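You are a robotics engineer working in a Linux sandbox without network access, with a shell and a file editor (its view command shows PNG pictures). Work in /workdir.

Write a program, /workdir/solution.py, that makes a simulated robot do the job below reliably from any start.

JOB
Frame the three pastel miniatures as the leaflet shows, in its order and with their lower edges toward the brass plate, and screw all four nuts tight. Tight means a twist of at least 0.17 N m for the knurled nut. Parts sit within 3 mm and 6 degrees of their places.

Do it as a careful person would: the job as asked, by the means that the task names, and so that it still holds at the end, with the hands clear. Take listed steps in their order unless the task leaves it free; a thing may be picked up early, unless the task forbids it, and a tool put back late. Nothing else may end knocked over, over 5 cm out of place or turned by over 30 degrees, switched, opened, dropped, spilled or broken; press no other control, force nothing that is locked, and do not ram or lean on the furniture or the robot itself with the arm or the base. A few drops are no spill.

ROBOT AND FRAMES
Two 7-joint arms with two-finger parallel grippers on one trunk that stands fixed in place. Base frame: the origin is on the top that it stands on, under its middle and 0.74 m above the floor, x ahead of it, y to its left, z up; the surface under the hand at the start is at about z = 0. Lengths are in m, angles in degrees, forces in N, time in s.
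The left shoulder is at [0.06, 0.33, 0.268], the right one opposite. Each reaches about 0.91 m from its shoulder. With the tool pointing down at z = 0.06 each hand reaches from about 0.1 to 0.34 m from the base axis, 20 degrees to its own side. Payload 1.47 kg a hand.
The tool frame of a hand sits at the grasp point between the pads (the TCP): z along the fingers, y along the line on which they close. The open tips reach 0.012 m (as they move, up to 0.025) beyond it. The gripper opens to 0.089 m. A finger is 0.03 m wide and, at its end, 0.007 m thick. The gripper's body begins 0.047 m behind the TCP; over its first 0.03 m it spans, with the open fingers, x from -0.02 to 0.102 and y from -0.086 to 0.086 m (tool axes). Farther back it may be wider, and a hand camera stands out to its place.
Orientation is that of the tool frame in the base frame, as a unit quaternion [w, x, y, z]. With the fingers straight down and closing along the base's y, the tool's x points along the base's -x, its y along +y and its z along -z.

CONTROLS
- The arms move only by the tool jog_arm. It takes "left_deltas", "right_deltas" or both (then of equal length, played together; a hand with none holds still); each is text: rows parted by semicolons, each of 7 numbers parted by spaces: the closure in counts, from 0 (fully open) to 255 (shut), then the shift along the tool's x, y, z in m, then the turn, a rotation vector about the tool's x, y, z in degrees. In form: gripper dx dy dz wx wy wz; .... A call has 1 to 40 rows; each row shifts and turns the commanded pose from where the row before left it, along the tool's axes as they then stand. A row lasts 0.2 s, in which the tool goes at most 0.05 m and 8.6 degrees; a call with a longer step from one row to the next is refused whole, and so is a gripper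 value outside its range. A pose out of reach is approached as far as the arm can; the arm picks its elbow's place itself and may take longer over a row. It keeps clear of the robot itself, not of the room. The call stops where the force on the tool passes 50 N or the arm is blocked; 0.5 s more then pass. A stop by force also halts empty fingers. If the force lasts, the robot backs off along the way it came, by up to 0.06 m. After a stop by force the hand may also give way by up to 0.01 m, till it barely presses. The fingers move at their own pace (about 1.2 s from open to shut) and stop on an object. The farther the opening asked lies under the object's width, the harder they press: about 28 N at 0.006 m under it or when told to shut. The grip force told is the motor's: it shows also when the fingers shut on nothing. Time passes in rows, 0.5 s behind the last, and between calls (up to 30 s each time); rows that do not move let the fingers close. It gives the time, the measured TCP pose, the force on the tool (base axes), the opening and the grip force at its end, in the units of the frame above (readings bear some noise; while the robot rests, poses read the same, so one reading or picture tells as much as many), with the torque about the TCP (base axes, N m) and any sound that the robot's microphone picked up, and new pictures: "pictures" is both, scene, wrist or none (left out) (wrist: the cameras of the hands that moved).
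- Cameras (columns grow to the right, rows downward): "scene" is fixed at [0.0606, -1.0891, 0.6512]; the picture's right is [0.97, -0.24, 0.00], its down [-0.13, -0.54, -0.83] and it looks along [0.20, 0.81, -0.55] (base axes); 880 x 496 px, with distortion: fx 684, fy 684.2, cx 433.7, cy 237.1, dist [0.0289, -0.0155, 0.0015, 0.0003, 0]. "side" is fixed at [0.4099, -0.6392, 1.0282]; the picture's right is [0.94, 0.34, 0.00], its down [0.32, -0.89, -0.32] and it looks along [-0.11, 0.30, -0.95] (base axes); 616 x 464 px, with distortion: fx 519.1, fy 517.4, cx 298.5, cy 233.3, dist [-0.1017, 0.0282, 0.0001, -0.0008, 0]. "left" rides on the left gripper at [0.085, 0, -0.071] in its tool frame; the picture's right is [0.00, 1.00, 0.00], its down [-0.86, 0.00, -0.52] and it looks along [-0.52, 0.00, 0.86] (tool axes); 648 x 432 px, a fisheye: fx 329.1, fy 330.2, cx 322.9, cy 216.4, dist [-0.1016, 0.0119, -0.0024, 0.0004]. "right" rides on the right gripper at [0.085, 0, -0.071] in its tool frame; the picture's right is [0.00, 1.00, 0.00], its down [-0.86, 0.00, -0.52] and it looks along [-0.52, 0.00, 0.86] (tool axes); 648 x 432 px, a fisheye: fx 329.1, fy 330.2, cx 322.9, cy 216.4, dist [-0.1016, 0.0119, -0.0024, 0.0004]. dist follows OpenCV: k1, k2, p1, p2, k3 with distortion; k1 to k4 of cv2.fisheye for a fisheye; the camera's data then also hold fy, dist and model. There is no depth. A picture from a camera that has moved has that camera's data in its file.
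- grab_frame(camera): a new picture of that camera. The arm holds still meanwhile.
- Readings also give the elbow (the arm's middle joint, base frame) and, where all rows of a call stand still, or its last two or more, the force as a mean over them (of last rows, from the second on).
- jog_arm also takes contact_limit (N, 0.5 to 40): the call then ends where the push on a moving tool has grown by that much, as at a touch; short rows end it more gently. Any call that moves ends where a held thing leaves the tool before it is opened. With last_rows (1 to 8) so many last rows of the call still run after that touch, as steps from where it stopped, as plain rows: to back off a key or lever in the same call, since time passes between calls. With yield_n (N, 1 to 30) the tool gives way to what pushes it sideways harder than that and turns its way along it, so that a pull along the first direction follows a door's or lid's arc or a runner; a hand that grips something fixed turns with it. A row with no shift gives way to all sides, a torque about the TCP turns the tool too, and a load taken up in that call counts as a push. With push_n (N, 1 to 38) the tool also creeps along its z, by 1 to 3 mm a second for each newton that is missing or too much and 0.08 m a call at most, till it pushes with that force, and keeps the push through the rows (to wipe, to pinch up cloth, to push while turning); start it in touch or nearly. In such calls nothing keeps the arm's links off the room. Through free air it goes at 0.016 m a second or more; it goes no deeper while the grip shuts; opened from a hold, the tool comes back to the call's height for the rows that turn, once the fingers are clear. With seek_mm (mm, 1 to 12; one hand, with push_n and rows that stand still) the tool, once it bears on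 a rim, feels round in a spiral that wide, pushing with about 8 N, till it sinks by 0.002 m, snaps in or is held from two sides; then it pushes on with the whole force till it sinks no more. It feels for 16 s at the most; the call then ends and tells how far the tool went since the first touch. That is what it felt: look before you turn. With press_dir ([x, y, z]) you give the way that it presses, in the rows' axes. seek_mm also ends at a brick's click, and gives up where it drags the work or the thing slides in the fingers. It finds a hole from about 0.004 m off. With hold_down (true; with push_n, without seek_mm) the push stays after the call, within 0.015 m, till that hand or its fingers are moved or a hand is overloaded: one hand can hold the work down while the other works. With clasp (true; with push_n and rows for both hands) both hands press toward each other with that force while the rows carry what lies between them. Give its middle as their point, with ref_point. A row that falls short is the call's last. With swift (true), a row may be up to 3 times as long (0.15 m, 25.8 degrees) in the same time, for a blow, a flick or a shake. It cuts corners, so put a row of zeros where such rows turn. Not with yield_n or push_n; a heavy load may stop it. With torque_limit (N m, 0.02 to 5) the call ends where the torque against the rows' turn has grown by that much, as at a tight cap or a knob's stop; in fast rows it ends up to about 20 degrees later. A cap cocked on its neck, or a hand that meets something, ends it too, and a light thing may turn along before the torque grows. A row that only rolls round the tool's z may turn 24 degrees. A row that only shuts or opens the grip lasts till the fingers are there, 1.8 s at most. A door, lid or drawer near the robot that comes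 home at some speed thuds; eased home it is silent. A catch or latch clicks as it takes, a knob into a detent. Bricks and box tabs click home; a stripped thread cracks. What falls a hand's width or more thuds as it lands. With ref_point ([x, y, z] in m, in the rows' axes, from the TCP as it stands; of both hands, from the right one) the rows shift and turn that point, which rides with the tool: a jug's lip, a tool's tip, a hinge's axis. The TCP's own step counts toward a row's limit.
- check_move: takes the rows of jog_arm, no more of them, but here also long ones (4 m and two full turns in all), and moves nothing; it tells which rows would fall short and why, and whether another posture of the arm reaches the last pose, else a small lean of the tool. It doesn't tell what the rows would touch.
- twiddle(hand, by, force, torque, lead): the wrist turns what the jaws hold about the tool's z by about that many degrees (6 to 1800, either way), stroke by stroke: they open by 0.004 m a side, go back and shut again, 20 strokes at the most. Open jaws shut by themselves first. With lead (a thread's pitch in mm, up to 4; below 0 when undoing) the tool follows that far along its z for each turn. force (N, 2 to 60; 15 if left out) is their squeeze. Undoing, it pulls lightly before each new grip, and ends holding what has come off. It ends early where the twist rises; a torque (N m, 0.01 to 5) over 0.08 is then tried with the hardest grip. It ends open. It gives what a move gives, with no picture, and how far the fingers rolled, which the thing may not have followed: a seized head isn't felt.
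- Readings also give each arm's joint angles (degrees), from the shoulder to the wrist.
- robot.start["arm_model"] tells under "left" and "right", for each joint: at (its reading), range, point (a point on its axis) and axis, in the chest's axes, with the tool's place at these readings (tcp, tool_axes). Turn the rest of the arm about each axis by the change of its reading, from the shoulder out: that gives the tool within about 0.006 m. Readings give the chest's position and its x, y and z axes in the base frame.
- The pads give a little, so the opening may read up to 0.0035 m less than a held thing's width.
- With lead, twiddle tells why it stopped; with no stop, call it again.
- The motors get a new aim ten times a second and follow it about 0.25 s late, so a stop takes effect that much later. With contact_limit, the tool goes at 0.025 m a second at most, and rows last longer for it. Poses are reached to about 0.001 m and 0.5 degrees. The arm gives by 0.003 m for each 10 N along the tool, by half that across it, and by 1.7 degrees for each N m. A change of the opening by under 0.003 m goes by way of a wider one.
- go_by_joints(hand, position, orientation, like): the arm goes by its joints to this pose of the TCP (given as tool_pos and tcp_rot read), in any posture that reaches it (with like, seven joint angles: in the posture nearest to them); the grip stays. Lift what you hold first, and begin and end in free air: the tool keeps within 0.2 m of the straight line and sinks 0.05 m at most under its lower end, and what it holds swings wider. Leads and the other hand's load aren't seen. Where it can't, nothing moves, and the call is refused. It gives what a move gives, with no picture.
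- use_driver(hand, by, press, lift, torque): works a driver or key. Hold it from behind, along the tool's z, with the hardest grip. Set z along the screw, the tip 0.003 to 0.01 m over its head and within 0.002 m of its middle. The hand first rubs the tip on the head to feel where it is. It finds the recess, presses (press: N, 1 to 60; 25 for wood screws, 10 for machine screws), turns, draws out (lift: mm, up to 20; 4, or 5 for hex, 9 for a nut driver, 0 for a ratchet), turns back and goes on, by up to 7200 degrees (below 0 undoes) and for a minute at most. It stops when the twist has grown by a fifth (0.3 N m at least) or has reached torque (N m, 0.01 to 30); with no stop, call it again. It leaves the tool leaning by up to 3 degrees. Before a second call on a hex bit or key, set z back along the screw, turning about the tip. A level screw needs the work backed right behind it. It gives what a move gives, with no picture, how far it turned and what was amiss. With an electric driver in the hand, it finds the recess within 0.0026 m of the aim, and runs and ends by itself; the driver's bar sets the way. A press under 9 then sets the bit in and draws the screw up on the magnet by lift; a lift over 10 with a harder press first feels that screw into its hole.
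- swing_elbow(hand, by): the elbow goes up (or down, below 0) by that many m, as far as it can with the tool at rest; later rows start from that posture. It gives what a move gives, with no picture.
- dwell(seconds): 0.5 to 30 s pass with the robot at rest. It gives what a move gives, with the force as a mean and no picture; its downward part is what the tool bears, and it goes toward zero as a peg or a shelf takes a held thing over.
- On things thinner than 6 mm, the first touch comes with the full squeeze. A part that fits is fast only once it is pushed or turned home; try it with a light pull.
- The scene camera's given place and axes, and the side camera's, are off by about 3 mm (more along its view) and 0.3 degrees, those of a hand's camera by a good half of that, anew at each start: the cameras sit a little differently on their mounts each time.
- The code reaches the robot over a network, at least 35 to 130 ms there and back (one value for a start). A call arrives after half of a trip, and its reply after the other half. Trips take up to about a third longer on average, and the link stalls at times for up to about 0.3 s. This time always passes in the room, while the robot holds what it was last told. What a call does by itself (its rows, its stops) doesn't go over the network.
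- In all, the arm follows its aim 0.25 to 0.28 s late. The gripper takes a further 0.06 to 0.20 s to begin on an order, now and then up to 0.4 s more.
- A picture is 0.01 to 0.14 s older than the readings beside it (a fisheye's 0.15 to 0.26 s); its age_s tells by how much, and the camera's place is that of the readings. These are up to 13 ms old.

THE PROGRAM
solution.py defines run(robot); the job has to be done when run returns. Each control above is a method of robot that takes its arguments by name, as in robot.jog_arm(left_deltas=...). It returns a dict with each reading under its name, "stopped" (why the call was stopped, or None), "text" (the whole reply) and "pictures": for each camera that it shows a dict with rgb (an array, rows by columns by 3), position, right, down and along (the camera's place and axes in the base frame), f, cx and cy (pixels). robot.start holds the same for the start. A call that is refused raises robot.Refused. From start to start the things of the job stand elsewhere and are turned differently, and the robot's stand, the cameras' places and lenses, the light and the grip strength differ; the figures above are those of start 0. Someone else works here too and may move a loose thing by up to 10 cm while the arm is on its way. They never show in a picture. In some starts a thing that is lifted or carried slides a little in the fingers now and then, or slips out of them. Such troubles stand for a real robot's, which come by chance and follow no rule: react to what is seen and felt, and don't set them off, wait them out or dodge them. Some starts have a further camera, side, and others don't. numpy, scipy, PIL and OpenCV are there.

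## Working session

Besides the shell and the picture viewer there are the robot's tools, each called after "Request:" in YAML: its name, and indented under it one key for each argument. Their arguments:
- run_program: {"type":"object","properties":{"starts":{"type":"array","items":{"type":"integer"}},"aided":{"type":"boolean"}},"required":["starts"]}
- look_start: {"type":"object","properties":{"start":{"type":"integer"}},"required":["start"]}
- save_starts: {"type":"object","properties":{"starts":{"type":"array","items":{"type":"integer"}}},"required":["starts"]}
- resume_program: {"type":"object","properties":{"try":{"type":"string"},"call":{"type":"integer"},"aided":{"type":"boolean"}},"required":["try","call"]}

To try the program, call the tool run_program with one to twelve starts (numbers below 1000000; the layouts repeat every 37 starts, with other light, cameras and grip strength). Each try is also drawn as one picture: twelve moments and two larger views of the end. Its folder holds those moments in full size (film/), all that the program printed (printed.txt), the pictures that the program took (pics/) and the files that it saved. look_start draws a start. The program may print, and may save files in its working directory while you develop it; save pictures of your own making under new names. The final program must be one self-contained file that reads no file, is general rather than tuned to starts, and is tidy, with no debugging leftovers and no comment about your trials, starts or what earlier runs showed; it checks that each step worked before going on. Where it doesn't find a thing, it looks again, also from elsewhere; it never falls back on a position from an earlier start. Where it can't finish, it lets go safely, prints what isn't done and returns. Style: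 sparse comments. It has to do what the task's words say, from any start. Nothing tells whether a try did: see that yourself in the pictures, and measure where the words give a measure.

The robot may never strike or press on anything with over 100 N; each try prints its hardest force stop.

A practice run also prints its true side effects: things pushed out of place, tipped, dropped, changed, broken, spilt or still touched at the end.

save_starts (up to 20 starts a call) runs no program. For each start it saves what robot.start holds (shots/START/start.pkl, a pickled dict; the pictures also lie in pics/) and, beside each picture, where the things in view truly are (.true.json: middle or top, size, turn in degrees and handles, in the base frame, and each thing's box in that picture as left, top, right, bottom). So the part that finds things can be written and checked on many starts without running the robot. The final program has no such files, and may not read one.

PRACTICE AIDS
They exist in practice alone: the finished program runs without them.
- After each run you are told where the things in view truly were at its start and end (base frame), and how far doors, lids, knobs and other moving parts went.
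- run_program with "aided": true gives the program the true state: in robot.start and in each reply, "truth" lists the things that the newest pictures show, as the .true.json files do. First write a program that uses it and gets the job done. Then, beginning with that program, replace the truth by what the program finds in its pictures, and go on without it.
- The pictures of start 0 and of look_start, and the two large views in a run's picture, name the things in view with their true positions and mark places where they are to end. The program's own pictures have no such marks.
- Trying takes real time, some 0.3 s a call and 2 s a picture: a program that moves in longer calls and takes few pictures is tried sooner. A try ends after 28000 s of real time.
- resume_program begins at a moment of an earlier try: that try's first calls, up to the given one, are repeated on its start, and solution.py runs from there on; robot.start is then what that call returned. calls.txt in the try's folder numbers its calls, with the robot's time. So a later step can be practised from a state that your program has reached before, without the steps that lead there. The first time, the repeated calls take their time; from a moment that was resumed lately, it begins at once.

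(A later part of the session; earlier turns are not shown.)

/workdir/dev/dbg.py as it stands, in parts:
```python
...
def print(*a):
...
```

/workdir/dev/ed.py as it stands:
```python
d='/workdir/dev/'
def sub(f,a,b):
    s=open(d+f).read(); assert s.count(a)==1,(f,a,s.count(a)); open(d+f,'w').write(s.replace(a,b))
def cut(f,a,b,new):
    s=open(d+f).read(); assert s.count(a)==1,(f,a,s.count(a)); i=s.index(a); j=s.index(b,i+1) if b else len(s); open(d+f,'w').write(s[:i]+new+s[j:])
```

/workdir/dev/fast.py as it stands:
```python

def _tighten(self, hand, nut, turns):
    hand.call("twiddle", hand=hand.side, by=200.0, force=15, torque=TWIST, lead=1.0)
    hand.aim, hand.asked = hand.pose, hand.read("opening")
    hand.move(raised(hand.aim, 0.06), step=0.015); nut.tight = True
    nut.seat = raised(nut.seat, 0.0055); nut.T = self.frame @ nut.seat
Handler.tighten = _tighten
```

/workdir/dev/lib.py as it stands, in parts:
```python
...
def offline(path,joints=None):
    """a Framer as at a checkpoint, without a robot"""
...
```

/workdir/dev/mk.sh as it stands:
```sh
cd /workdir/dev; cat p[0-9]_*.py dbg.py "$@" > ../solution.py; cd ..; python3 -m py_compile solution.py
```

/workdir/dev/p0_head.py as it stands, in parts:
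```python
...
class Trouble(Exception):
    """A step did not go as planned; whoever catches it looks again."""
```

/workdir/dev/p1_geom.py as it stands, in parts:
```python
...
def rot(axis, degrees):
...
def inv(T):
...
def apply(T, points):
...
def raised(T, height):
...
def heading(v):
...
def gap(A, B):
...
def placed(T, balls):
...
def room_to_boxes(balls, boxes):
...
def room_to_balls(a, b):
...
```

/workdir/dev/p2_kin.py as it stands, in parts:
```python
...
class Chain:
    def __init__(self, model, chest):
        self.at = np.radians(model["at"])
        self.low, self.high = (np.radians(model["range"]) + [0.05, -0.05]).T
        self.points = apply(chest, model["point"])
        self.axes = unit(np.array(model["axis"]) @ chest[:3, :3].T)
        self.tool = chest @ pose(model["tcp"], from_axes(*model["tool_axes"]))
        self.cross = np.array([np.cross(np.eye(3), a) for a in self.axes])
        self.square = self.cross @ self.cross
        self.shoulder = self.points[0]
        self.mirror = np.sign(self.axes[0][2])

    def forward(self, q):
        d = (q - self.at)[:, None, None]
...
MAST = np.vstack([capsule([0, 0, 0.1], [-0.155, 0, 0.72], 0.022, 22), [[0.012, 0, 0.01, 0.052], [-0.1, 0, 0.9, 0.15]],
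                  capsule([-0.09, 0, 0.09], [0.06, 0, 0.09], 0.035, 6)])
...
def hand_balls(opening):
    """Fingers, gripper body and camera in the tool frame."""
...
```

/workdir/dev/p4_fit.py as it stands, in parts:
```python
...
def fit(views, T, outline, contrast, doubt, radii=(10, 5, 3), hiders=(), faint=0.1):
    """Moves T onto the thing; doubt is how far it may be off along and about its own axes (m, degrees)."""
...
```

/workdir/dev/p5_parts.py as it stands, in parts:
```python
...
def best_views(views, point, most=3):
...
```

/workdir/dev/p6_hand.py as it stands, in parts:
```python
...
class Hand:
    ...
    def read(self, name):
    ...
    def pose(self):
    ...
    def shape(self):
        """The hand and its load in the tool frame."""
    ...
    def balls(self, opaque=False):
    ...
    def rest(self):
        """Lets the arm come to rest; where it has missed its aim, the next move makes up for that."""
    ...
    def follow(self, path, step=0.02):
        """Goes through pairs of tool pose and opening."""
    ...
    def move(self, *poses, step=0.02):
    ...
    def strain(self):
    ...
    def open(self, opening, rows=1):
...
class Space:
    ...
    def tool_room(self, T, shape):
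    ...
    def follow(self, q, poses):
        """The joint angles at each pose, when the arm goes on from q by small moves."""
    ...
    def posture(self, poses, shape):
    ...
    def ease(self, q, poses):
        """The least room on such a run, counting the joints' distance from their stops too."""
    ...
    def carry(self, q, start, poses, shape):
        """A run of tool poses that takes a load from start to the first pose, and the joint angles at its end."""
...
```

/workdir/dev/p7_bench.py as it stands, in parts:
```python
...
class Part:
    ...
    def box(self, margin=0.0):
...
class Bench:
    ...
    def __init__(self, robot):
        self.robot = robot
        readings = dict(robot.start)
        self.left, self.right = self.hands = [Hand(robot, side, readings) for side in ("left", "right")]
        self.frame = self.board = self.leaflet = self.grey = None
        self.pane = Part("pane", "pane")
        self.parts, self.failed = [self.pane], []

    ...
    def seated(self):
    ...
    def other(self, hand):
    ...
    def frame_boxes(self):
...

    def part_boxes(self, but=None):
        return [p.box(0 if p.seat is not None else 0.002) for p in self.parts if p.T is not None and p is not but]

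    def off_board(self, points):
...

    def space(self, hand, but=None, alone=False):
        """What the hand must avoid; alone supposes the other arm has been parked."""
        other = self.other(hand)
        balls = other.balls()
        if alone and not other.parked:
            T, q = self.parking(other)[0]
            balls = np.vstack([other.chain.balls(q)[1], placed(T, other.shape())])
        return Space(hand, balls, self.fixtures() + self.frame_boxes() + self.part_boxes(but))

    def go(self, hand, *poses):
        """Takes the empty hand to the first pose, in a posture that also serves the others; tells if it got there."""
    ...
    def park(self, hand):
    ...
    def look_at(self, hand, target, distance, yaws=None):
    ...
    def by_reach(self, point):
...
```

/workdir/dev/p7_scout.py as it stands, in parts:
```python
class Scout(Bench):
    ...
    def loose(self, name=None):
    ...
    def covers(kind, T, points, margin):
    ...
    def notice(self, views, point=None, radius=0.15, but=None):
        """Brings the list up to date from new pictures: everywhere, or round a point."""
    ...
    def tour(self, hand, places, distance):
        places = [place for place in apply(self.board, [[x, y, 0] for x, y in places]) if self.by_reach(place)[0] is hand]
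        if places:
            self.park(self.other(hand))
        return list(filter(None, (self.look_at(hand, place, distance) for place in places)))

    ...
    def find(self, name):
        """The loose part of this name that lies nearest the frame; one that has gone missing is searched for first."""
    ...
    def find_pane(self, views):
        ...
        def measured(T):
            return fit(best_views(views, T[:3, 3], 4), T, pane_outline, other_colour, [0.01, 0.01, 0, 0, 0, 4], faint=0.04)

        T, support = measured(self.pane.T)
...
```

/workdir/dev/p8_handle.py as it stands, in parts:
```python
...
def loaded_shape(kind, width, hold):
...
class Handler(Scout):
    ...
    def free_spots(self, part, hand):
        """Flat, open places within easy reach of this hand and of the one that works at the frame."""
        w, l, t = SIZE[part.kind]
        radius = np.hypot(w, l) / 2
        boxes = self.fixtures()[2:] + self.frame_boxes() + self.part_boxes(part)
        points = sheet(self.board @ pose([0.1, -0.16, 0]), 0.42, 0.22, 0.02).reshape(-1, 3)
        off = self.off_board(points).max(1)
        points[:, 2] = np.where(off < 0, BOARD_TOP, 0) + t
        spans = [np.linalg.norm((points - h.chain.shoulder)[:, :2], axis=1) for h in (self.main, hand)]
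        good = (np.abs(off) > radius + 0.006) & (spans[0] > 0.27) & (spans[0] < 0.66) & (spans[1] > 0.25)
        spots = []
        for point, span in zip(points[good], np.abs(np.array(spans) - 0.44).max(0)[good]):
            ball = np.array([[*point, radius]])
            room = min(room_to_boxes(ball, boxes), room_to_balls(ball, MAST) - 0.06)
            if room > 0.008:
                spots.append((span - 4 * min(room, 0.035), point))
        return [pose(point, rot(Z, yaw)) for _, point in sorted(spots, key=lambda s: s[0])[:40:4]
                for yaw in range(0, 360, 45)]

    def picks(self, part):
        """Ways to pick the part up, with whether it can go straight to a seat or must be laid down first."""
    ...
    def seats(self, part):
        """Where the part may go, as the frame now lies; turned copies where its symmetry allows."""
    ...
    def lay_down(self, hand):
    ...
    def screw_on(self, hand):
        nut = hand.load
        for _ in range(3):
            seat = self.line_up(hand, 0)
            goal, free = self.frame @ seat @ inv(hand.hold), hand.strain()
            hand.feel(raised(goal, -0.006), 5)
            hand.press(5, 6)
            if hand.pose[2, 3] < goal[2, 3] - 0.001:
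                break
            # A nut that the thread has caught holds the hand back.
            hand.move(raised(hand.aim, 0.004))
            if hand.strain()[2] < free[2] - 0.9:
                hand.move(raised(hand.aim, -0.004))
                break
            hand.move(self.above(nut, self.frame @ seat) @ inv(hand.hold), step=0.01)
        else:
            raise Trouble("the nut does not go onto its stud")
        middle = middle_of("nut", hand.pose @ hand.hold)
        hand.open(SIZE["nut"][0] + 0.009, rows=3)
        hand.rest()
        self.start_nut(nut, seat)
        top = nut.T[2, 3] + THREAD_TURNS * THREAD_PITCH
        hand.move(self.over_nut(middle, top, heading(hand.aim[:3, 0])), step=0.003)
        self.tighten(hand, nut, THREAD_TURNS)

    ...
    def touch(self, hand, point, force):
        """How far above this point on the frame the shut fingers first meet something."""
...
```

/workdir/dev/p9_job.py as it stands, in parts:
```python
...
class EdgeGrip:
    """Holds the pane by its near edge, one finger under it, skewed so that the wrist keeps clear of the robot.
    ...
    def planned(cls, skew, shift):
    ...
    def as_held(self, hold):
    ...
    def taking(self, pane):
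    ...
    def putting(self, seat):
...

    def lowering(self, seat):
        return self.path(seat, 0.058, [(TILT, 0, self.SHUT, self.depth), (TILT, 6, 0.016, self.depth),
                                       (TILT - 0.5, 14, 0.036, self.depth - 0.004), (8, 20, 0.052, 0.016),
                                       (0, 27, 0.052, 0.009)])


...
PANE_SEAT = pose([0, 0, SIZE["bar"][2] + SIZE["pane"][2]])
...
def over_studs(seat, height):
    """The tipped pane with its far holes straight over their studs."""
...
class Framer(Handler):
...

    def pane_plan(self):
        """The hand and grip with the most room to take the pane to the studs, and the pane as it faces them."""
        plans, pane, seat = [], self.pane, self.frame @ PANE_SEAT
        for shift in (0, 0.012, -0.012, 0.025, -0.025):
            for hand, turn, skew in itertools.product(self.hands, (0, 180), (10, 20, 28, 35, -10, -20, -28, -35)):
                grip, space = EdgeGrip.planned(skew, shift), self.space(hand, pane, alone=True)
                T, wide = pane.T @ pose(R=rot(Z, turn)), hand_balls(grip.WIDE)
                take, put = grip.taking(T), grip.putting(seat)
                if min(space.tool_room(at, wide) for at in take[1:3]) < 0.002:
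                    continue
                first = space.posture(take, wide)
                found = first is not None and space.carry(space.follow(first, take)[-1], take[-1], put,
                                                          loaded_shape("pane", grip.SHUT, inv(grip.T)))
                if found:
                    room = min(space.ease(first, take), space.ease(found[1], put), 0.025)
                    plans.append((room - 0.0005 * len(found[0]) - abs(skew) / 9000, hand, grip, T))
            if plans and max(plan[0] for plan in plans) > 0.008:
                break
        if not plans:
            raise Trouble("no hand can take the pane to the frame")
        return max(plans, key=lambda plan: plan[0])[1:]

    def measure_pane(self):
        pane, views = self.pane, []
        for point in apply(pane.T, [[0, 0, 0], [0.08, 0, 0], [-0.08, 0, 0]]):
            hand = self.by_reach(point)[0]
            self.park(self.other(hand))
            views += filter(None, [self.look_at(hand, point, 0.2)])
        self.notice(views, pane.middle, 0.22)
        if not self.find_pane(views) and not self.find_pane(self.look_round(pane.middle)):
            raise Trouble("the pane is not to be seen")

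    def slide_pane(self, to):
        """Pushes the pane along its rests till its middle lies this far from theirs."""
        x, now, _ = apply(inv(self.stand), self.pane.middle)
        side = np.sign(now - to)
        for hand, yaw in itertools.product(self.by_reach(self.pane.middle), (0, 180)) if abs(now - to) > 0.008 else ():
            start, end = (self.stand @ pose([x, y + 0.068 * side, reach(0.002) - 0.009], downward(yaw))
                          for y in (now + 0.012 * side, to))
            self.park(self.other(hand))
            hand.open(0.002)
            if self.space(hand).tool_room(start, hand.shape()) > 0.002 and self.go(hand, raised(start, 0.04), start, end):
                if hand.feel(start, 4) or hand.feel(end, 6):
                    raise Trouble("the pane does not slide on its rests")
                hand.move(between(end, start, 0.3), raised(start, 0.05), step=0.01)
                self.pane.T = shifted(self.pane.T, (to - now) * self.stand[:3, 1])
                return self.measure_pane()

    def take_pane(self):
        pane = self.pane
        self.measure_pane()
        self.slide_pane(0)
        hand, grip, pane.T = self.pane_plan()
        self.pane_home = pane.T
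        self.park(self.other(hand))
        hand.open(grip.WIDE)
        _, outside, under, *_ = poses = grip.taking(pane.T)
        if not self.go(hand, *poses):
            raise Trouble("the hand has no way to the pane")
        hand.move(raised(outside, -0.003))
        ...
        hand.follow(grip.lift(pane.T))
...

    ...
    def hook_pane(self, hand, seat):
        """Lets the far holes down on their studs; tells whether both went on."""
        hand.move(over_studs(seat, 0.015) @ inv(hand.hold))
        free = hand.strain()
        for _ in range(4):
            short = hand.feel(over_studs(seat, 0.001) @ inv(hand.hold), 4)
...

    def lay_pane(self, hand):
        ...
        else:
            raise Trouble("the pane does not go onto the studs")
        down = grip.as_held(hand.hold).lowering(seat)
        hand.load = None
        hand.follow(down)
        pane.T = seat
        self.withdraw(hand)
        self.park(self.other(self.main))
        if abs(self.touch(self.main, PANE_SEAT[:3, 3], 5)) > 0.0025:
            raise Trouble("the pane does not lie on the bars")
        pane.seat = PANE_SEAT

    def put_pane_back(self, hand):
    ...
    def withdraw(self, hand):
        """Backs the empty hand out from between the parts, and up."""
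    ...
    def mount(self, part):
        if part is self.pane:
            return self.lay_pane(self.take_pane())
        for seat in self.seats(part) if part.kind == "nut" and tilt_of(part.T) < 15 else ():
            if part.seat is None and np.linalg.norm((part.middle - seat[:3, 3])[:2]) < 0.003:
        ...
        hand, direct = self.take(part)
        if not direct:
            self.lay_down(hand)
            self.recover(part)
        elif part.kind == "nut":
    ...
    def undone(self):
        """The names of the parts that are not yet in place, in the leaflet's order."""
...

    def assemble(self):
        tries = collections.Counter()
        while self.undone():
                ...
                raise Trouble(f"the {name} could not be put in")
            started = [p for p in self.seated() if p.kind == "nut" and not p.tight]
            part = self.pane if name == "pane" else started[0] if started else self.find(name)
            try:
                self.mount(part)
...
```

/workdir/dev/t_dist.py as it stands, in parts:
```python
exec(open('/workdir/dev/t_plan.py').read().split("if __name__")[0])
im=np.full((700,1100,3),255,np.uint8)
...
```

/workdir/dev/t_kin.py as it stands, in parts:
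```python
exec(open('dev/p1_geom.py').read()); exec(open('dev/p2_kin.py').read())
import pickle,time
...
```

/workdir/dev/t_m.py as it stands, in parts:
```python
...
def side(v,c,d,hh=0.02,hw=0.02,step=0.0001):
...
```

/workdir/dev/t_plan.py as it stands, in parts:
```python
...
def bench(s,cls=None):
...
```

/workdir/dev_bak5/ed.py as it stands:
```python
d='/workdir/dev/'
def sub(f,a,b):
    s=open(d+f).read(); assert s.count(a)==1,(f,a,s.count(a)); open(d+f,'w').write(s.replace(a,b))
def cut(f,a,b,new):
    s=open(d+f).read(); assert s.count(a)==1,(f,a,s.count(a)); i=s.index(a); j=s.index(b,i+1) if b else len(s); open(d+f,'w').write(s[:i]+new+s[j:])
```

```bash
cd /workdir; grep -H "TOOK pane" runs/0[2-3]*/log.txt | sed 's/runs\///; s/\/log.txt:TOOK pane//' | tr '\n' ';'; echo; cat dev/t_plan.py | head -60
```

```text
025_start0 left 20;026_start1 left -10;026_start10 left 20;026_start11 left -10;026_start12 right 20;026_start20 left 20;026_start32 left -10;026_start35 left 28;026_start4 left 10;026_start5 right 20;028_start12 right 20;029_start0 left 20;029_start12 right 20;029_start24 left -10;029_start3 left -10;030_start41 left 10;030_start42 right 20;030_start48 left -10;030_start64 right 20;030_start70 left -35;033_start57 left 20;034_start48 left -10;036_start76 left 20;036_start80 left -10;036_start81 left 20;036_start82 left 20;036_start83 left 20;036_start87 left 20;037_start88 left 20;037_start89 left 20;037_start89 left 20;037_start90 left 20;037_start91 left 20;037_start92 left 20;037_start93 left -10;
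exec(open('/workdir/dev/lib.py').read())
TR=pickle.load(open('/workdir/dev/truth.pkl','rb'))
class Rb:
    Refused=Exception
def truth_pose(b,t):
    n=t['name'].split()[0]; name={'spacer':'bar','knurled':'nut'}.get(n,n); kind=kind_of(name); c=np.array(t['centre']); h=SIZE[kind][2]
    if t['tilt']>80:
        R=rot(Z,t['yaw'])@rot(X,90); R=R if R[:,2]@b.board[:3,1]<0 else R@rot(X,180); return name,pose(c+R[:,2]*h/2,R)
    H=b.resting(kind,c,t['yaw'])
    return name,min(H,key=lambda T:abs(tilt_of(T)-t['tilt'])+1000*abs((T[:3,3]-T[:3,2]*h/2)[2]-c[2]))
def bench(s,cls=None):
    r=Rb(); r.start=pickle.load(open(f'/workdir/shots/{s}/start.pkl','rb')); b=(cls or Handler)(r)
    t=[t for t in TR[s] if 'back' in t['name']][0]; b.frame=pose([*t['centre'][:2],MAT_TOP],rot(Z,t['yaw'])); b.board=level(b.frame,0)
    t=[t for t in TR[s] if t['name']=='leaflet'][0]; b.leaflet=pose([*t['centre'][:2],0],rot(Z,t['yaw']))@pose([0,-0.0955,0.006])
    b.pane.T=b.stand
    for t in TR[s]:
        if t['name'].split()[0] in ORDER+('spacer','knurled'):
            name,T=truth_pose(b,t); b.parts.append(Part(kind_of(name),name,T)); b.parts[-1].t=t
    return b
if __name__=='__main__':
  for s in [int(a) for a in sys.argv[1:]] or range(37):
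    b=bench(s,Framer); o=[]; t0=time.time()
    for kind in ('miniature','bar','nut'):
        if kind=='nut':
            try: h,g,T=b.pane_plan(); o.append('pane:%s%d/%d/%.0f'%(h.side[0],g.skew,gap(T,b.parts[0].T)[1]+.5,1000*g.T[0,3]))
            except Trouble: o.append('pane:NONE')
        if kind=='nut': b.parts[0].T=b.frame@pose([0,0,0.017]); b.parts[0].seat=pose([0,0,0.017])
        for p in [p for p in b.parts if p.kind==kind]:
            dt=abs(tilt_of(p.T)-p.t['tilt']); dz=(p.T[:3,3]-p.T[:3,2]*SIZE[kind][2]/2)[2]-p.t['centre'][2]
            if dt>3 or abs(dz)>0.0015: o.append('[rest %s %.0f/%d %.1f]'%(p.name,tilt_of(p.T),p.t['tilt'],dz*1000))
            seats=b.seats(p); r=next(b.picks(p),None)
            if r is None: o.append(p.name+':NONE')
            elif not r[1] or r[0].grip.cost>0.5 or len(r[0].exits)>1: o.append('%s:%s%s%.1f%s p%d'%(p.name[:3],r[0].hand.side[0],'' if r[1] else 'S',r[0].grip.cost,'x' if len(r[0].exits)>1 else '',r[0].grip.pitch))
            p.T=seats[0]; p.seat=inv(b.frame)@p.T
    print(s,'%.1fs'%(time.time()-t0),[round(heading(b.parking(h)[0][0][:3,0])) for h in b.hands],' '.join(o),flush=True)
```

```bash
cd /workdir/dev; cat > t_pp.py <<'E'
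exec(open('/workdir/dev/t_plan.py').read().split("if __name__")[0])
for s in [int(a) for a in sys.argv[1:]]:
    b=bench(s,Framer)
    for p in b.parts:
        if p.kind in('miniature','bar'): p.T=b.seats(p)[0]; p.seat=inv(b.frame)@p.T
    pane,seat=b.pane,b.frame@PANE_SEAT; o=[]
    for hand,turn,skew in itertools.product(b.hands,(0,180),(10,20,28,35,-10,-20,-28,-35)):
        grip,space=EdgeGrip.planned(skew,0),b.space(hand,pane,alone=True)
        T,wide=pane.T@pose(R=rot(Z,turn)),hand_balls(grip.WIDE)
        take,put=grip.taking(T),grip.putting(seat)
        if min(space.tool_room(at,wide) for at in take[1:3])<0.002: continue
        first=space.posture(take,wide)
        found=first is not None and space.carry(space.follow(first,take)[-1],take[-1],put,loaded_shape("pane",grip.SHUT,inv(grip.T)))
        if found:
            sh=b.other(hand).chain.points[1]
            hub=np.array([[*(sh+rot(Z,a)@[0.06,0,0]),0.062] for a in range(0,360,15)])
            hr=min(room_to_balls(hand.chain.balls(q)[1][9:],hub) for q in space.follow(found[1],put))
            nuts=[p.box() for p in b.loose()]
            nr=min(room_to_boxes(placed(T,hand_balls(op)),nuts) for T,op in grip.lowering(seat)+[(put[-1],0.052)])
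            o.append('%s%d/%d e%.0f,%.0f h%.0f n%.0f'%(hand.side[0],skew,turn,1000*space.ease(first,take),1000*space.ease(found[1],put),1000*hr,1000*nr))
    print(s,b.frame[:2,3],'%.0f'%heading(b.frame[:3,0]),' | '.join(o),flush=True)
E
python3 t_pp.py $(seq 0 18) > /tmp/a.txt & python3 t_pp.py $(seq 19 36) > /tmp/b.txt; wait; cat /tmp/a.txt /tmp/b.txt
```

```text
0 [ 0.428 -0.25 ] -90 l20/180 e38,29 h21 n67 | l28/180 e38,27 h44 n71 | l35/180 e35,24 h63 n77 | r20/180 e38,7 h310 n67 | r28/180 e38,27 h290 n71 | r35/180 e27,24 h273 n77
1 [0.428 0.15 ] -90 l-10/0 e52,25 h258 n75 | l-20/0 e50,13 h225 n68 | l-28/0 e48,9 h202 n63 | l-35/0 e45,19 h180 n57
2 [ 0.428 -0.25 ] -90 l20/180 e38,29 h21 n158 | l28/180 e38,27 h44 n168 | l35/180 e35,24 h63 n178 | r20/180 e38,7 h310 n158 | r28/180 e38,27 h290 n168 | r35/180 e27,24 h274 n178
3 [0.428 0.15 ] -90 l-10/0 e52,25 h257 n33 | l-20/0 e50,13 h225 n41 | l-28/0 e48,9 h202 n51 | l-35/0 e45,19 h180 n60
4 [ 0.328 -0.25 ] -90 l28/180 e3,1 h14 n181 | l35/180 e1,12 h29 n181
5 [ 0.55  -0.228] -45 r20/180 e38,28 h423 n139 | r28/180 e38,27 h423 n138
6 [0.428 0.15 ] -90 l-10/0 e52,25 h257 n109 | l-20/0 e50,13 h225 n84 | l-28/0 e48,9 h202 n65 | l-35/0 e45,19 h180 n50
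7 [ 0.428 -0.2  ] -90 l10/0 e52,31 h34 n62 | l20/0 e50,29 h74 n46 | l28/0 e48,27 h105 n33 | l35/0 e45,24 h129 n23 | l20/180 e28,29 h59 n46 | l28/180 e24,27 h82 n33 | l35/180 e22,24 h103 n23 | r20/180 e29,29 h265 n46 | r28/180 e24,27 h247 n33 | r35/180 e0,24 h227 n23
8 [ 0.428 -0.25 ] -90 l20/180 e24,29 h21 n4 | l28/180 e23,27 h44 n-1 | l35/180 e27,24 h63 n-2 | r20/180 e24,7 h310 n4 | r28/180 e23,27 h290 n-1 | r35/180 e27,24 h274 n-2
9 [ 0.428 -0.25 ] -90 l20/180 e38,29 h21 n115 | l28/180 e38,27 h44 n125 | l35/180 e35,24 h63 n134 | r20/180 e38,7 h310 n115 | r28/180 e38,27 h290 n125 | r35/180 e27,24 h274 n134
10 [ 0.428 -0.2  ] -90 l10/0 e52,31 h34 n82 | l20/0 e50,29 h74 n91 | l28/0 e48,27 h105 n101 | l35/0 e45,24 h129 n112 | l20/180 e38,29 h59 n91 | l28/180 e38,27 h82 n101 | l35/180 e35,24 h102 n112 | r20/180 e38,29 h265 n91 | r28/180 e38,27 h247 n101 | r35/180 e0,24 h227 n112
11 [0.428 0.15 ] -90 l-10/0 e52,24 h258 n35 | l-20/0 e50,13 h225 n34 | l-28/0 e48,9 h202 n39 | l-35/0 e45,19 h180 n34
12 [ 0.55  -0.228] -45 r20/180 e38,28 h423 n158 | r28/180 e38,27 h423 n173
13 [ 0.428 -0.25 ] -90 l20/180 e38,29 h21 n26 | l28/180 e38,27 h44 n33 | l35/180 e35,24 h63 n39 | r20/180 e38,7 h310 n26 | r28/180 e38,27 h290 n33 | r35/180 e27,24 h274 n39
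14 [ 0.428 -0.2  ] -90 l10/0 e52,25 h34 n-2 | l20/0 e50,26 h74 n-3 | l28/0 e48,26 h105 n-3 | l35/0 e45,24 h129 n2 | l20/180 e35,26 h59 n-3 | l28/180 e31,26 h83 n-3 | l35/180 e30,24 h103 n2 | r20/180 e35,26 h265 n-3 | r28/180 e31,26 h247 n-3 | r35/180 e0,24 h227 n2
15 [ 0.428 -0.25 ] -90 l20/180 e35,29 h21 n-9 | l28/180 e38,27 h44 n-8 | l35/180 e35,24 h63 n-6 | r20/180 e35,7 h310 n-9 | r28/180 e38,27 h290 n-8 | r35/180 e27,24 h274 n-6
16 [ 0.428 -0.25 ] -90 l20/180 e38,29 h21 n19 | l28/180 e38,27 h44 n25 | l35/180 e35,24 h63 n31 | r20/180 e38,7 h310 n19 | r28/180 e38,27 h290 n25 | r35/180 e27,24 h274 n31
17 [ 0.428 -0.2  ] -90 l10/0 e52,25 h34 n32 | l20/0 e50,29 h74 n39 | l28/0 e48,27 h105 n49 | l35/0 e45,24 h129 n59 | l20/180 e38,29 h59 n39 | l28/180 e38,27 h83 n49 | l35/180 e35,24 h103 n59 | r20/180 e38,29 h265 n39 | r28/180 e38,27 h247 n49 | r35/180 e0,24 h227 n59
18 [ 0.428 -0.25 ] -90 l20/180 e38,29 h21 n90 | l28/180 e38,27 h44 n97 | l35/180 e35,24 h63 n105 | r20/180 e38,7 h310 n90 | r28/180 e38,27 h290 n97 | r35/180 e27,24 h274 n105
19 [0.428 0.15 ] -90 l-10/0 e52,25 h258 n139 | l-20/0 e50,13 h225 n120 | l-28/0 e48,9 h202 n108 | l-35/0 e45,19 h180 n101
20 [ 0.428 -0.25 ] -90 l20/180 e38,29 h21 n180 | l28/180 e38,27 h44 n194 | l35/180 e35,24 h63 n207 | r20/180 e38,7 h310 n180 | r28/180 e38,27 h290 n194 | r35/180 e27,24 h273 n207
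21 [ 0.428 -0.25 ] -90 l20/180 e38,29 h21 n23 | l28/180 e38,27 h44 n34 | l35/180 e35,24 h63 n36 | r20/180 e38,7 h310 n23 | r28/180 e38,27 h290 n34 | r35/180 e27,24 h274 n36
22 [ 0.428 -0.25 ] -90 l20/180 e38,29 h21 n41 | l28/180 e38,27 h44 n38 | l35/180 e35,24 h63 n39 | r20/180 e38,7 h310 n41 | r28/180 e38,27 h290 n38 | r35/180 e27,24 h274 n39
23 [ 0.55  -0.228] -45 r20/180 e38,28 h423 n49 | r28/180 e38,27 h423 n44
24 [0.428 0.15 ] -90 l-10/0 e52,25 h257 n-3 | l-20/0 e50,13 h225 n-3 | l-28/0 e48,9 h202 n-3 | l-35/0 e45,19 h180 n3
25 [ 0.428 -0.25 ] -90 l20/180 e38,29 h21 n15 | l28/180 e38,27 h44 n21 | l35/180 e35,24 h63 n27 | r20/180 e38,7 h310 n15 | r28/180 e38,27 h290 n21 | r35/180 e27,24 h273 n27
26 [ 0.55  -0.228] -45 r20/180 e31,13 h423 n17 | r28/180 e23,15 h423 n12
27 [ 0.55  -0.228] -45 r20/180 e38,27 h423 n46 | r28/180 e38,17 h423 n36
28 [ 0.55  -0.228] -45 r20/180 e33,24 h423 n30 | r28/180 e24,14 h423 n19
29 [ 0.428 -0.25 ] -90 l20/180 e32,19 h21 n5 | l28/180 e25,15 h44 n2 | l35/180 e23,16 h63 n3 | r20/180 e32,7 h310 n5 | r28/180 e25,15 h290 n2 | r35/180 e23,16 h273 n3
30 [ 0.428 -0.25 ] -90 l20/180 e38,29 h21 n66 | l28/180 e38,27 h44 n62 | l35/180 e35,24 h63 n62 | r20/180 e38,7 h310 n66 | r28/180 e38,27 h290 n62 | r35/180 e27,24 h273 n62
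31 [ 0.55  -0.228] -45 r20/180 e38,13 h423 n18 | r28/180 e35,11 h423 n15
32 [0.428 0.15 ] -90 l-10/0 e52,25 h258 n149 | l-20/0 e50,13 h225 n122 | l-28/0 e48,9 h202 n102 | l-35/0 e45,19 h180 n86
33 [0.428 0.25 ] -90 l-35/0 e45,24 h275 n59
34 [ 0.428 -0.2  ] -90 l10/0 e52,31 h34 n92 | l20/0 e50,29 h74 n105 | l28/0 e48,27 h105 n117 | l35/0 e45,24 h129 n129 | l20/180 e38,29 h59 n105 | l28/180 e38,27 h83 n117 | l35/180 e35,24 h103 n129 | r20/180 e38,29 h265 n105 | r28/180 e38,27 h247 n117 | r35/180 e0,24 h227 n129
35 [ 0.428 -0.3  ] -90 l20/180 e34,23 h-11 n87 | l28/180 e25,27 h10 n102 | l35/180 e22,24 h28 n116 | r35/180 e23,18 h319 n116
36 [ 0.428 -0.25 ] -90 l20/180 e29,29 h21 n-3 | l28/180 e29,27 h44 n-5 | l35/180 e34,24 h63 n-5 | r20/180 e29,7 h310 n-3 | r28/180 e29,27 h290 n-5 | r35/180 e27,24 h273 n-5
```

```bash
cd /workdir/dev; mkdir -p ../dev_bak6 && cp p[0-9]_*.py ../dev_bak6/; grep -n "part_boxes(\|self.space(" p[0-9]_*.py | grep -v "space(hand)\|part_boxes()" ; python3 - <<'E'
from ed import *
sub('p7_bench.py','''    def part_boxes(self, but=None):
        return [p.box(0 if p.seat is not None else 0.002) for p in self.parts if p.T is not None and p is not but]
''','''    def part_boxes(self, *but):
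        return [p.box(0 if p.seat is not None else 0.002) for p in self.parts if p.T is not None and p not in but]
''')
sub('p7_bench.py','def space(self, hand, but=None, alone=False):','def space(self, hand, *but, alone=False):')
sub('p7_bench.py','self.frame_boxes() + self.part_boxes(but))','self.frame_boxes() + self.part_boxes(*but))')
sub('p7_bench.py','self.parts, self.failed = [self.pane], []','self.parts, self.failed, self.kept_free = [self.pane], [], MAST')
sub('p8_handle.py','''            room = min(room_to_boxes(ball, boxes), room_to_balls(ball, MAST) - 0.06)
''','''            room = min(room_to_boxes(ball, boxes), room_to_balls(ball, MAST) - 0.06,
                       room_to_balls(ball, self.kept_free) - 0.01)
''')
sub('p9_job.py','''    def lowering(self, seat):
''','''    def sweep(self, pane, seat):
        """The room that the hand needs low down, at the rests and at the frame."""
        ends = self.taking(pane)[1:3] + self.putting(seat)[-1:]
        stops = self.lowering(seat)[::3] + [(T, self.WIDE) for T in ends]
        return np.vstack([placed(T, hand_balls(opening)) for T, opening in stops])

    def lowering(self, seat):
''')
cut('p9_job.py','    def pane_plan(self):','    def measure_pane(self):','''    def in_the_way(self, balls):
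        return [p for p in self.loose() if room_to_boxes(balls, [p.box()]) < 0.004]

    def pane_room(self, hand, grip, T):
        """How much room the hand has to take the pane, which lies at T, to the studs; None if it has none."""
        space, wide = self.space(hand, self.pane, *self.loose(), alone=True), hand_balls(grip.WIDE)
        take, put = grip.taking(T), grip.putting(self.frame @ PANE_SEAT)
        first = space.posture(take, wide) if min(space.tool_room(at, wide) for at in take[1:3]) > 0.002 else None
        found = first is not None and space.carry(space.follow(first, take)[-1], take[-1], put,
                                                  loaded_shape("pane", grip.SHUT, inv(grip.T)))
        if not found:
            return None
        path, last = found
        links = np.vstack([hand.chain.balls(q)[1] for q in space.follow(last, put)])
        crowding = max(0, 0.04 - room_to_balls(links, self.other(hand).chain.hub))
        return (min(space.ease(first, take), space.ease(last, put), 0.025) - 0.3 * crowding - 0.0005 * len(path)
                - 0.012 * len(self.in_the_way(grip.sweep(T, self.frame @ PANE_SEAT))))

    def pane_plan(self):
        """The best hand and grip for the pane, and the pane as it faces them. The nearer hand should watch."""
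        plans = []
        for shift in (0, 0.012, -0.012, 0.025, -0.025):
            for hand, turn, skew in itertools.product(self.hands, (0, 180), (10, 20, 28, 35, -10, -20, -28, -35)):
                grip, T = EdgeGrip.planned(skew, shift), self.pane.T @ pose(R=rot(Z, turn))
                room = self.pane_room(hand, grip, T)
                if room is not None:
                    plans.append((room - abs(skew) / 9000 - abs(shift) / 20, hand, grip, T))
            if any(plan[0] > 0.008 for plan in plans):
                break
        if not plans:
            raise Trouble("no hand can take the pane to the frame")
        return max(plans, key=lambda plan: plan[0] - 0.003 * (plan[1] is self.main))[1:]

''')
sub('p2_kin.py','''        self.mirror = np.sign(self.axes[0][2])
''','''        self.mirror = np.sign(self.axes[0][2])
        self.hub = np.array([[*(self.points[1] + rot(Z, a) @ [0.06, 0, 0]), 0.062] for a in range(0, 360, 20)])
''')
sub('p9_job.py','''        pane = self.pane
        self.measure_pane()
        self.slide_pane(0)
        hand, grip, pane.T = self.pane_plan()
        self.pane_home = pane.T
''','''        pane, front = self.pane, apply(self.frame, -0.11 * Y)
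        self.park(self.other(self.main))
        self.notice(list(filter(None, [self.look_at(self.main, front, 0.2)])), front, 0.12)
        self.measure_pane()
        self.slide_pane(0)
        hand, grip, pane.T = self.pane_plan()
        self.pane_home, self.kept_free = pane.T, grip.sweep(pane.T, self.frame @ PANE_SEAT)
        if self.in_the_way(self.kept_free):
            raise Trouble("a loose part has to be moved out of the hand's way")
''')
sub('p9_job.py','''        hand.move(over_studs(seat, 0.015) @ inv(hand.hold))
        free = hand.strain()
''','''        hand.rest()
        hand.move(over_studs(seat, 0.015) @ inv(hand.hold))
        free = hand.strain()
''')
sub('p9_job.py','''        down = grip.as_held(hand.hold).lowering(seat)
        hand.load = None
        hand.follow(down)
        pane.T = seat
        self.withdraw(hand)
        self.park(self.other(self.main))
        if abs(self.touch(self.main, PANE_SEAT[:3, 3], 5)) > 0.0025:
            raise Trouble("the pane does not lie on the bars")
        pane.seat = PANE_SEAT
''','''        hand.load, pane.T = None, seat
        hand.follow(grip.as_held(hand.hold).lowering(seat))
        self.withdraw(hand)

    def mount_pane(self):
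        if not self.covers("frame", self.frame, self.pane.middle, 0):
            self.lay_pane(self.take_pane())
        self.park(self.other(self.main))
        if abs(self.touch(self.main, PANE_SEAT[:3, 3], 5)) > 0.0025:
            raise Trouble("the pane does not lie on the bars")
        self.pane.seat, self.kept_free = PANE_SEAT, MAST
''')
sub('p9_job.py','''        if part is self.pane:
            return self.lay_pane(self.take_pane())
''','''        if part is self.pane:
            return self.mount_pane()
''')
sub('p9_job.py','''        if not direct:
            self.lay_down(hand)
''','''        if not direct or part.name != self.undone()[0]:
            self.lay_down(hand)
''')
sub('p9_job.py','''            started = [p for p in self.seated() if p.kind == "nut" and not p.tight]
            part = self.pane if name == "pane" else started[0] if started else self.find(name)
''','''            part = self.next_part(name)
''')
sub('p9_job.py','''    def assemble(self):
''','''    def next_part(self, name):
        if name == "pane":
            return next(iter(self.in_the_way(self.kept_free)), self.pane)
        return next((p for p in self.seated() if p.kind == "nut" and not p.tight), None) or self.find(name)

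    def assemble(self):
''')
E
cat > t_pp2.py <<'E'
exec(open('/workdir/dev/t_plan.py').read().split("if __name__")[0])
for s in [int(a) for a in sys.argv[1:]]:
    b=bench(s,Framer); t0=time.time()
    for p in b.parts:
        if p.kind in('miniature','bar'): p.T=b.seats(p)[0]; p.seat=inv(b.frame)@p.T
    h,g,T=b.pane_plan(); k=g.sweep(T,b.frame@PANE_SEAT); w=b.in_the_way(k); b.kept_free=k
    o=[]
    for p in w:
        r=next(b.picks(p),None); o.append((p.middle,r and (r[0].hand.side,r[1],r[0].grip.pitch),b.free_spots(p,b.main)[0][:3,3]))
    print(s,b.frame[:2,3],'%s%d/%d x%.0f room %.1f'%(h.side[0],g.skew,gap(T,b.parts[0].T)[1]+.5,1000*g.T[0,3],1000*b.pane_room(h,g,T)),o,'%.0fs'%(time.time()-t0),flush=True)
E
python3 t_pp2.py $(seq 0 18) > /tmp/a.txt & python3 t_pp2.py $(seq 19 36) > /tmp/b.txt; wait; cat /tmp/a.txt /tmp/b.txt
```

```text
p7_bench.py:83:    def part_boxes(self, but=None):
p7_bench.py:116:        return Space(hand, balls, self.fixtures() + self.frame_boxes() + self.part_boxes(but))
p8_handle.py:68:        overhangs, shut = self.fixtures() + self.part_boxes(part), hand_balls(width)
p8_handle.py:122:        boxes = self.fixtures()[2:] + self.frame_boxes() + self.part_boxes(part)
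p8_handle.py:139:        main, spaces = self.main, {hand: self.space(hand, part, alone=True) for hand in self.hands}
p8_handle.py:203:        pick, expected = self.approach(part, hand, grip, self.space(hand, part), 0.0), part.T
p8_handle.py:309:            hiders = self.part_boxes(part) + self.frame_boxes()
p9_job.py:81:                grip, space = EdgeGrip.planned(skew, shift), self.space(hand, pane, alone=True)
0 [ 0.428 -0.25 ] l28/180 x-2 room 22.0 [] 4s
1 [0.428 0.15 ] l-10/0 x1 room 15.5 [] 4s
2 [ 0.428 -0.25 ] l28/180 x-2 room 22.0 [] 4s
3 [0.428 0.15 ] l-10/0 x1 room 15.5 [] 4s
4 [ 0.328 -0.25 ] l35/180 x-2 room -5.6 [] 11s
5 [ 0.55  -0.228] r20/180 x-1 room 22.0 [] 4s
6 [0.428 0.15 ] l-10/0 x1 room 15.5 [] 5s
7 [ 0.428 -0.2  ] l20/180 x-1 room 22.0 [] 5s
8 [ 0.428 -0.25 ] l28/180 x10 room 20.6 [] 9s
9 [ 0.428 -0.25 ] l28/180 x-2 room 22.0 [] 4s
10 [ 0.428 -0.2  ] l20/180 x-1 room 22.0 [] 5s
11 [0.428 0.15 ] l-10/0 x1 room 15.5 [] 4s
12 [ 0.55  -0.228] r20/180 x-1 room 22.0 [] 3s
13 [ 0.428 -0.25 ] l28/180 x-2 room 22.0 [] 4s
14 [ 0.428 -0.2  ] l10/0 x11 room 11.0 [] 9s
15 [ 0.428 -0.25 ] l35/180 x-14 room 21.4 [] 10s
16 [ 0.428 -0.25 ] l28/180 x-2 room 22.0 [] 4s
17 [ 0.428 -0.2  ] l20/180 x-1 room 22.0 [] 3s
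18 [ 0.428 -0.25 ] l28/180 x-2 room 22.0 [] 3s
19 [0.428 0.15 ] l-10/0 x1 room 15.5 [] 4s
20 [ 0.428 -0.25 ] l28/180 x-2 room 22.0 [] 4s
21 [ 0.428 -0.25 ] l28/180 x-2 room 22.0 [] 4s
22 [ 0.428 -0.25 ] l28/180 x-2 room 22.0 [] 4s
23 [ 0.55  -0.228] r20/180 x-1 room 22.0 [] 4s
24 [0.428 0.15 ] l-35/0 x27 room 10.7 [] 18s
25 [ 0.428 -0.25 ] l28/180 x-2 room 22.0 [] 4s
26 [ 0.55  -0.228] r20/180 x-1 room 22.0 [] 3s
27 [ 0.55  -0.228] r20/180 x-1 room 22.0 [] 3s
28 [ 0.55  -0.228] r20/180 x-1 room 22.0 [] 3s
29 [ 0.428 -0.25 ] l28/180 x-2 room 22.0 [] 3s
30 [ 0.428 -0.25 ] l28/180 x-2 room 22.0 [] 4s
31 [ 0.55  -0.228] r20/180 x-1 room 22.0 [] 4s
32 [0.428 0.15 ] l-10/0 x1 room 15.5 [] 3s
33 [0.428 0.25 ] l-35/0 x2 room 14.9 [] 3s
34 [ 0.428 -0.2  ] l20/180 x-1 room 22.0 [] 5s
35 [ 0.428 -0.3  ] l35/180 x-2 room 14.9 [] 3s
36 [ 0.428 -0.25 ] l35/180 x-27 room 21.4 [] 16s
```

```bash
cd /workdir/dev; python3 - <<'E'
from ed import *
cut('p9_job.py','    def sweep(self, pane, seat):','    def lowering(self, seat):','''    def sweep(self, pane, seat):
        """The room that the hand needs low down: at the rests and, with some to spare, at the frame."""
        down = self.lowering(seat)[::2] + [(self.putting(seat)[-1], self.WIDE)]
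        return np.vstack([placed(T, hand_balls(self.WIDE)) for T in self.taking(pane)[1:3]]
                         + [placed(T, hand_balls(opening)) + [0, 0, 0, 0.003] for T, opening in down])

''')
E
cat > t_pp3.py <<'E'
exec(open('/workdir/dev/t_plan.py').read().split("if __name__")[0])
for name in ('bench4','030_start41'):
    if name=='bench4':
        b=bench(4,Framer)
        for p in b.parts:
            if p.kind in('miniature','bar'): p.T=b.seats(p)[0]; p.seat=inv(b.frame)@p.T
    else:
        n=[l.split()[1] for l in open('/workdir/runs/030_start41/log.txt') if 'mounted bar' in l][1]
        b=offline('030_start41/state_%s.pkl'%n)
    pane,seat=b.pane,b.frame@PANE_SEAT; print(name,b.frame[:3,3],heading(b.frame[:3,0]))
    for shift in (0,0.012,-0.012,0.025,-0.025):
      o=[]
      for hand,turn,skew in itertools.product(b.hands,(0,180),(10,20,28,35,-10,-20,-28,-35)):
        grip,space=EdgeGrip.planned(skew,shift),b.space(hand,pane,alone=True)
        T,wide=pane.T@pose(R=rot(Z,turn)),hand_balls(grip.WIDE)
        take,put=grip.taking(T),grip.putting(seat)
        if min(space.tool_room(at,wide) for at in take[1:3])<0.002: continue
        first=space.posture(take,wide)
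        found=first is not None and space.carry(space.follow(first,take)[-1],take[-1],put,loaded_shape("pane",grip.SHUT,inv(grip.T)))
        if found:
            hr=min(room_to_balls(hand.chain.balls(q)[1][9:],b.other(hand).chain.hub) for q in space.follow(found[1],put))
            o.append('%s%d/%d e%.0f,%.0f h%.0f L%d'%(hand.side[0],skew,turn,1000*space.ease(first,take),1000*space.ease(found[1],put),1000*hr,len(found[0])))
      print(shift,' | '.join(o))
E
python3 t_pp3.py; grep -v DEV ../runs/030_start41/log.txt | awk '/TOOK pane/{f=1} f{print} /mounted pane/{exit}' | cut -c1-170 | sed 's/go_by_joints go_by_joints was refused//' | uniq -c
```

```text
bench4 [ 0.328 -0.25   0.025] -90.0
0 l28/180 e3,1 h14 L6 | l35/180 e1,12 h29 L6
0.012 l35/180 e8,3 h20 L6
-0.012 l20/180 e2,2 h3 L6
0.025 
-0.025 l10/180 e11,3 h-14 L6
030_start41 [ 0.328 -0.25   0.025] -90.23413112372307
0 l28/180 e2,2 h15 L6 | l35/180 e0,13 h30 L6
0.012 l35/180 e8,4 h21 L6
-0.012 l20/180 e2,3 h4 L6
0.025 
-0.025 l10/180 e11,4 h-13 L6
      1 TOOK pane left 10
      1 CHECKPOINT 222 pane held
      1   > lay_pane
      1     l jog #223 360s [ 0.2673 -0.2249  0.1248] o0.0042 F [-0.3, 0.5, -2.0]    follow<move<carry<lay_pane
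      1     l jog #224 362s [ 0.2594 -0.2248  0.0953] o0.0042 F [0.4, 0.2, -0.6]    follow<move<lay_pane
      1     r go_ #225 365s [ 0.2641 -0.6738  0.1983] o0.0232 F [-0.6, 0.1, -0.1] [-73 -12  13 135   4  56  86]   swing<go<look_from<<genexpr>
      1     r go_ #226 367s [ 0.4272 -0.3344  0.1339] o0.0232 F [-0.3, -0.1, -1.4] [-31 -13  30 146   9  46 172]   swing<go<look_from<<genexpr>
      1     view 48 r look<look_from<<genexpr><watch_pane<lay_pane
      3    !! r : it found no way there; nothing moved swing<go<look_from<<genexpr> o 0.0232 [ 0.427  -0.335   0.1339] t368.6  1
      1     r go_ #229 377s [ 0.4278 -0.1642  0.1345] o0.0232 F [-0.2, -0.8, 0.4] [ -27   -8   50  139    8   46 -162]   swing<go<look_from<<genexpr>
      1     view 49 r look<look_from<<genexpr><watch_pane<lay_pane
      1   watched [-1.83 -2.   -1.48 -0.5  -0.09 -3.21] off [-1.7  0.5 -0.2] yaw -93/-93 tilt 13/13
      1     l jog #232 381s [ 0.2609 -0.2303  0.0842] o0.0042 F [-0.2, 0.3, -2.4]    follow<move<lay_pane
      3    !! r : it found no way there; nothing moved swing<go<look_from<<genexpr> o 0.0232 [ 0.4276 -0.1643  0.1341] t381.2  1
      1     r go_ #233 382s [ 0.4275 -0.1644  0.1341] o0.0232 F [0.3, -0.7, 0.2] [ -27   -8   50  139    8   46 -162]   swing<go<look_from<<genexpr>
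      1     view 50 r look<look_from<<genexpr><watch_pane<lay_pane
      1     r go_ #236 391s [ 0.4271 -0.3349  0.1347] o0.0232 F [0.1, -0.5, 0.2] [-32 -14  32 146  10  46 172]   swing<go<look_from<<genexpr>
      1     view 51 r look<look_from<<genexpr><watch_pane<lay_pane
      1   watched [ 0.32  2.28 -0.22 -0.31 -0.11  0.19] off [-0.1  0.3 -1.2] yaw -90/-90 tilt 12/12
      1     r go_ #239 396s [ 0.2648 -0.6739  0.1987] o0.0232 F [-0.4, -0.7, -0.7] [-73 -12  13 134   4  57  86]   swing<go<<genexpr><park
      1     r go_ #240 399s [-0.1496 -0.6933  0.2606] o0.0232 F [-0.5, 0.2, -0.6] [-119  -11   -2  123    0   68    0]   swing<go<<genexpr><park
      1     l jog #241 400s [ 0.2585 -0.2298  0.0826] o0.0042 F [-0.6, 0.5, -1.6]    follow<move<hook_pane
      1     l jog #243 403s [ 0.2582 -0.2292  0.0686] o0.0042 F [-0.6, -0.2, -0.7]    feel<hook_pane<lay_pane
      1 HOOKED True
      1     l jog #245 409s [ 0.2663 -0.2298  0.067 ] o0.0520 F [0.6, 0.0, 0.1]    follow<lay_pane<mount
      1     l jog #246 410s [ 0.2458 -0.2281  0.0787] o0.0520 F [0.5, 0.5, -0.5]    follow<move<withdraw<lay_pane
      1     l jog #247 411s [ 0.2447 -0.2268  0.1243] o0.0520 F [-0.1, 0.8, 0.0]    follow<move<withdraw<lay_pane
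      1     l go_ #248 413s [ 0.245  -0.2266  0.1847] o0.0520 F [0.4, 0.2, -0.3] [  35   54   75  108 -107  107   38]   swing<go<<genexpr><park
      1     l go_ #249 415s [0.4449 0.0858 0.1087] o0.0520 F [0.2, 0.0, 0.1] [  7  46  61 122 -89 111  26]   swing<go<<genexpr><park
      1     l go_ #250 416s [0.3657 0.4282 0.1132] o0.0520 F [-0.8, 0.3, 0.3] [-19  34  43 136 -68 112  16]   swing<go<<genexpr><park
      1     l go_ #251 419s [0.3821 0.5991 0.3193] o0.0520 F [-0.4, -0.5, 0.2] [-43 -12   2 114   0  78   0]   swing<go<<genexpr><park
      1     l go_ #252 420s [0.3822 0.5992 0.2603] o0.0520 F [0.3, 1.1, -0.3] [-42 -10   2 123   0  68   0]   swing<go<<genexpr><park
      1     r jog #253 421s [-0.149  -0.6934  0.2601] o0.0029 F [0.7, -0.2, 0.0]    follow<open<touch
      1     r go_ #254 424s [ 0.2812 -0.6102  0.1827] o0.0029 F [-0.2, -0.4, 0.1] [-50 -19  -1 144   0  55  69]   swing<go<touch
      1     r go_ #255 427s [ 0.3288 -0.2498  0.1067] o0.0029 F [0.5, -0.6, 0.5] [ 15 -27   2 164   1  42 136]   swing<go<touch
      1     r jog #256 428s [ 0.3289 -0.2498  0.0848] o0.0029 F [1.2, -0.6, 0.5]    follow<move<touch
      1     r jog #257 432s [ 0.3292 -0.25    0.0666] o0.0001 F [0.5, -0.2, -0.7]  TOUCH  feel<touch<lay_pane
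      1     r jog #258 433s [ 0.3286 -0.2511  0.1163] o0.0020 F [0.1, -1.1, -0.6]    follow<move<touch
      1 TOUCH height -0.0000
      1 CHECKPOINT 258 mounted pane
```

```bash
cd /workdir/dev; python3 - <<'E'
from ed import *
sub('p9_job.py','for shift in (0, 0.012, -0.012, 0.025, -0.025):','for shift in (0, 0.012, -0.012, 0.025, -0.025, 0.006, -0.006, 0.018, -0.018):')
sub('p9_job.py','''            if self.space(hand).tool_room(start, hand.shape()) > 0.002 and self.go(hand, raised(start, 0.04), start, end):
''','''            roomy = self.space(hand).tool_room(start, hand.shape()) > 0.002
            if roomy and self.go(hand, raised(start, 0.04), start, end):
''')
sub('p7_scout.py','''        places = [place for place in apply(self.board, [[x, y, 0] for x, y in places]) if self.by_reach(place)[0] is hand]
''','''        places = [p for p in apply(self.board, [[x, y, 0] for x, y in places]) if self.by_reach(p)[0] is hand]
''')
sub('p7_scout.py','''            return fit(best_views(views, T[:3, 3], 4), T, pane_outline, other_colour, [0.01, 0.01, 0, 0, 0, 4], faint=0.04)
''','''            doubt = [0.01, 0.01, 0, 0, 0, 4]
            return fit(best_views(views, T[:3, 3], 4), T, pane_outline, other_colour, doubt, faint=0.04)
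''')
E
python3 t_pp2.py 4 8 14 15 > /tmp/a.txt & python3 t_pp2.py 24 29 36 35 > /tmp/b.txt; wait; cat /tmp/a.txt /tmp/b.txt; awk 'length>120{print FILENAME": "FNR}' p[0-9]_*.py; sh mk.sh trace.py fast.py
```

```text
4 [ 0.328 -0.25 ] l35/180 x4 room -3.3 [] 21s
8 [ 0.428 -0.25 ] l28/180 x10 room 20.6 [] 8s
14 [ 0.428 -0.2  ] l35/180 x-14 room 21.4 [] 12s
15 [ 0.428 -0.25 ] l28/180 x-27 room 22.0 [] 19s
24 [0.428 0.15 ] l-35/0 x27 room 10.7 [] 29s
29 [ 0.428 -0.25 ] l20/180 x11 room 13.9 [] 8s
36 [ 0.428 -0.25 ] l28/180 x-2 room 10.0 [(array([ 0.299, -0.223,  0.018]), ('right', True, 0), array([ 0.068, -0.77 ,  0.016]))] 31s
35 [ 0.428 -0.3  ] l35/180 x-2 room 14.9 [] 3s
```

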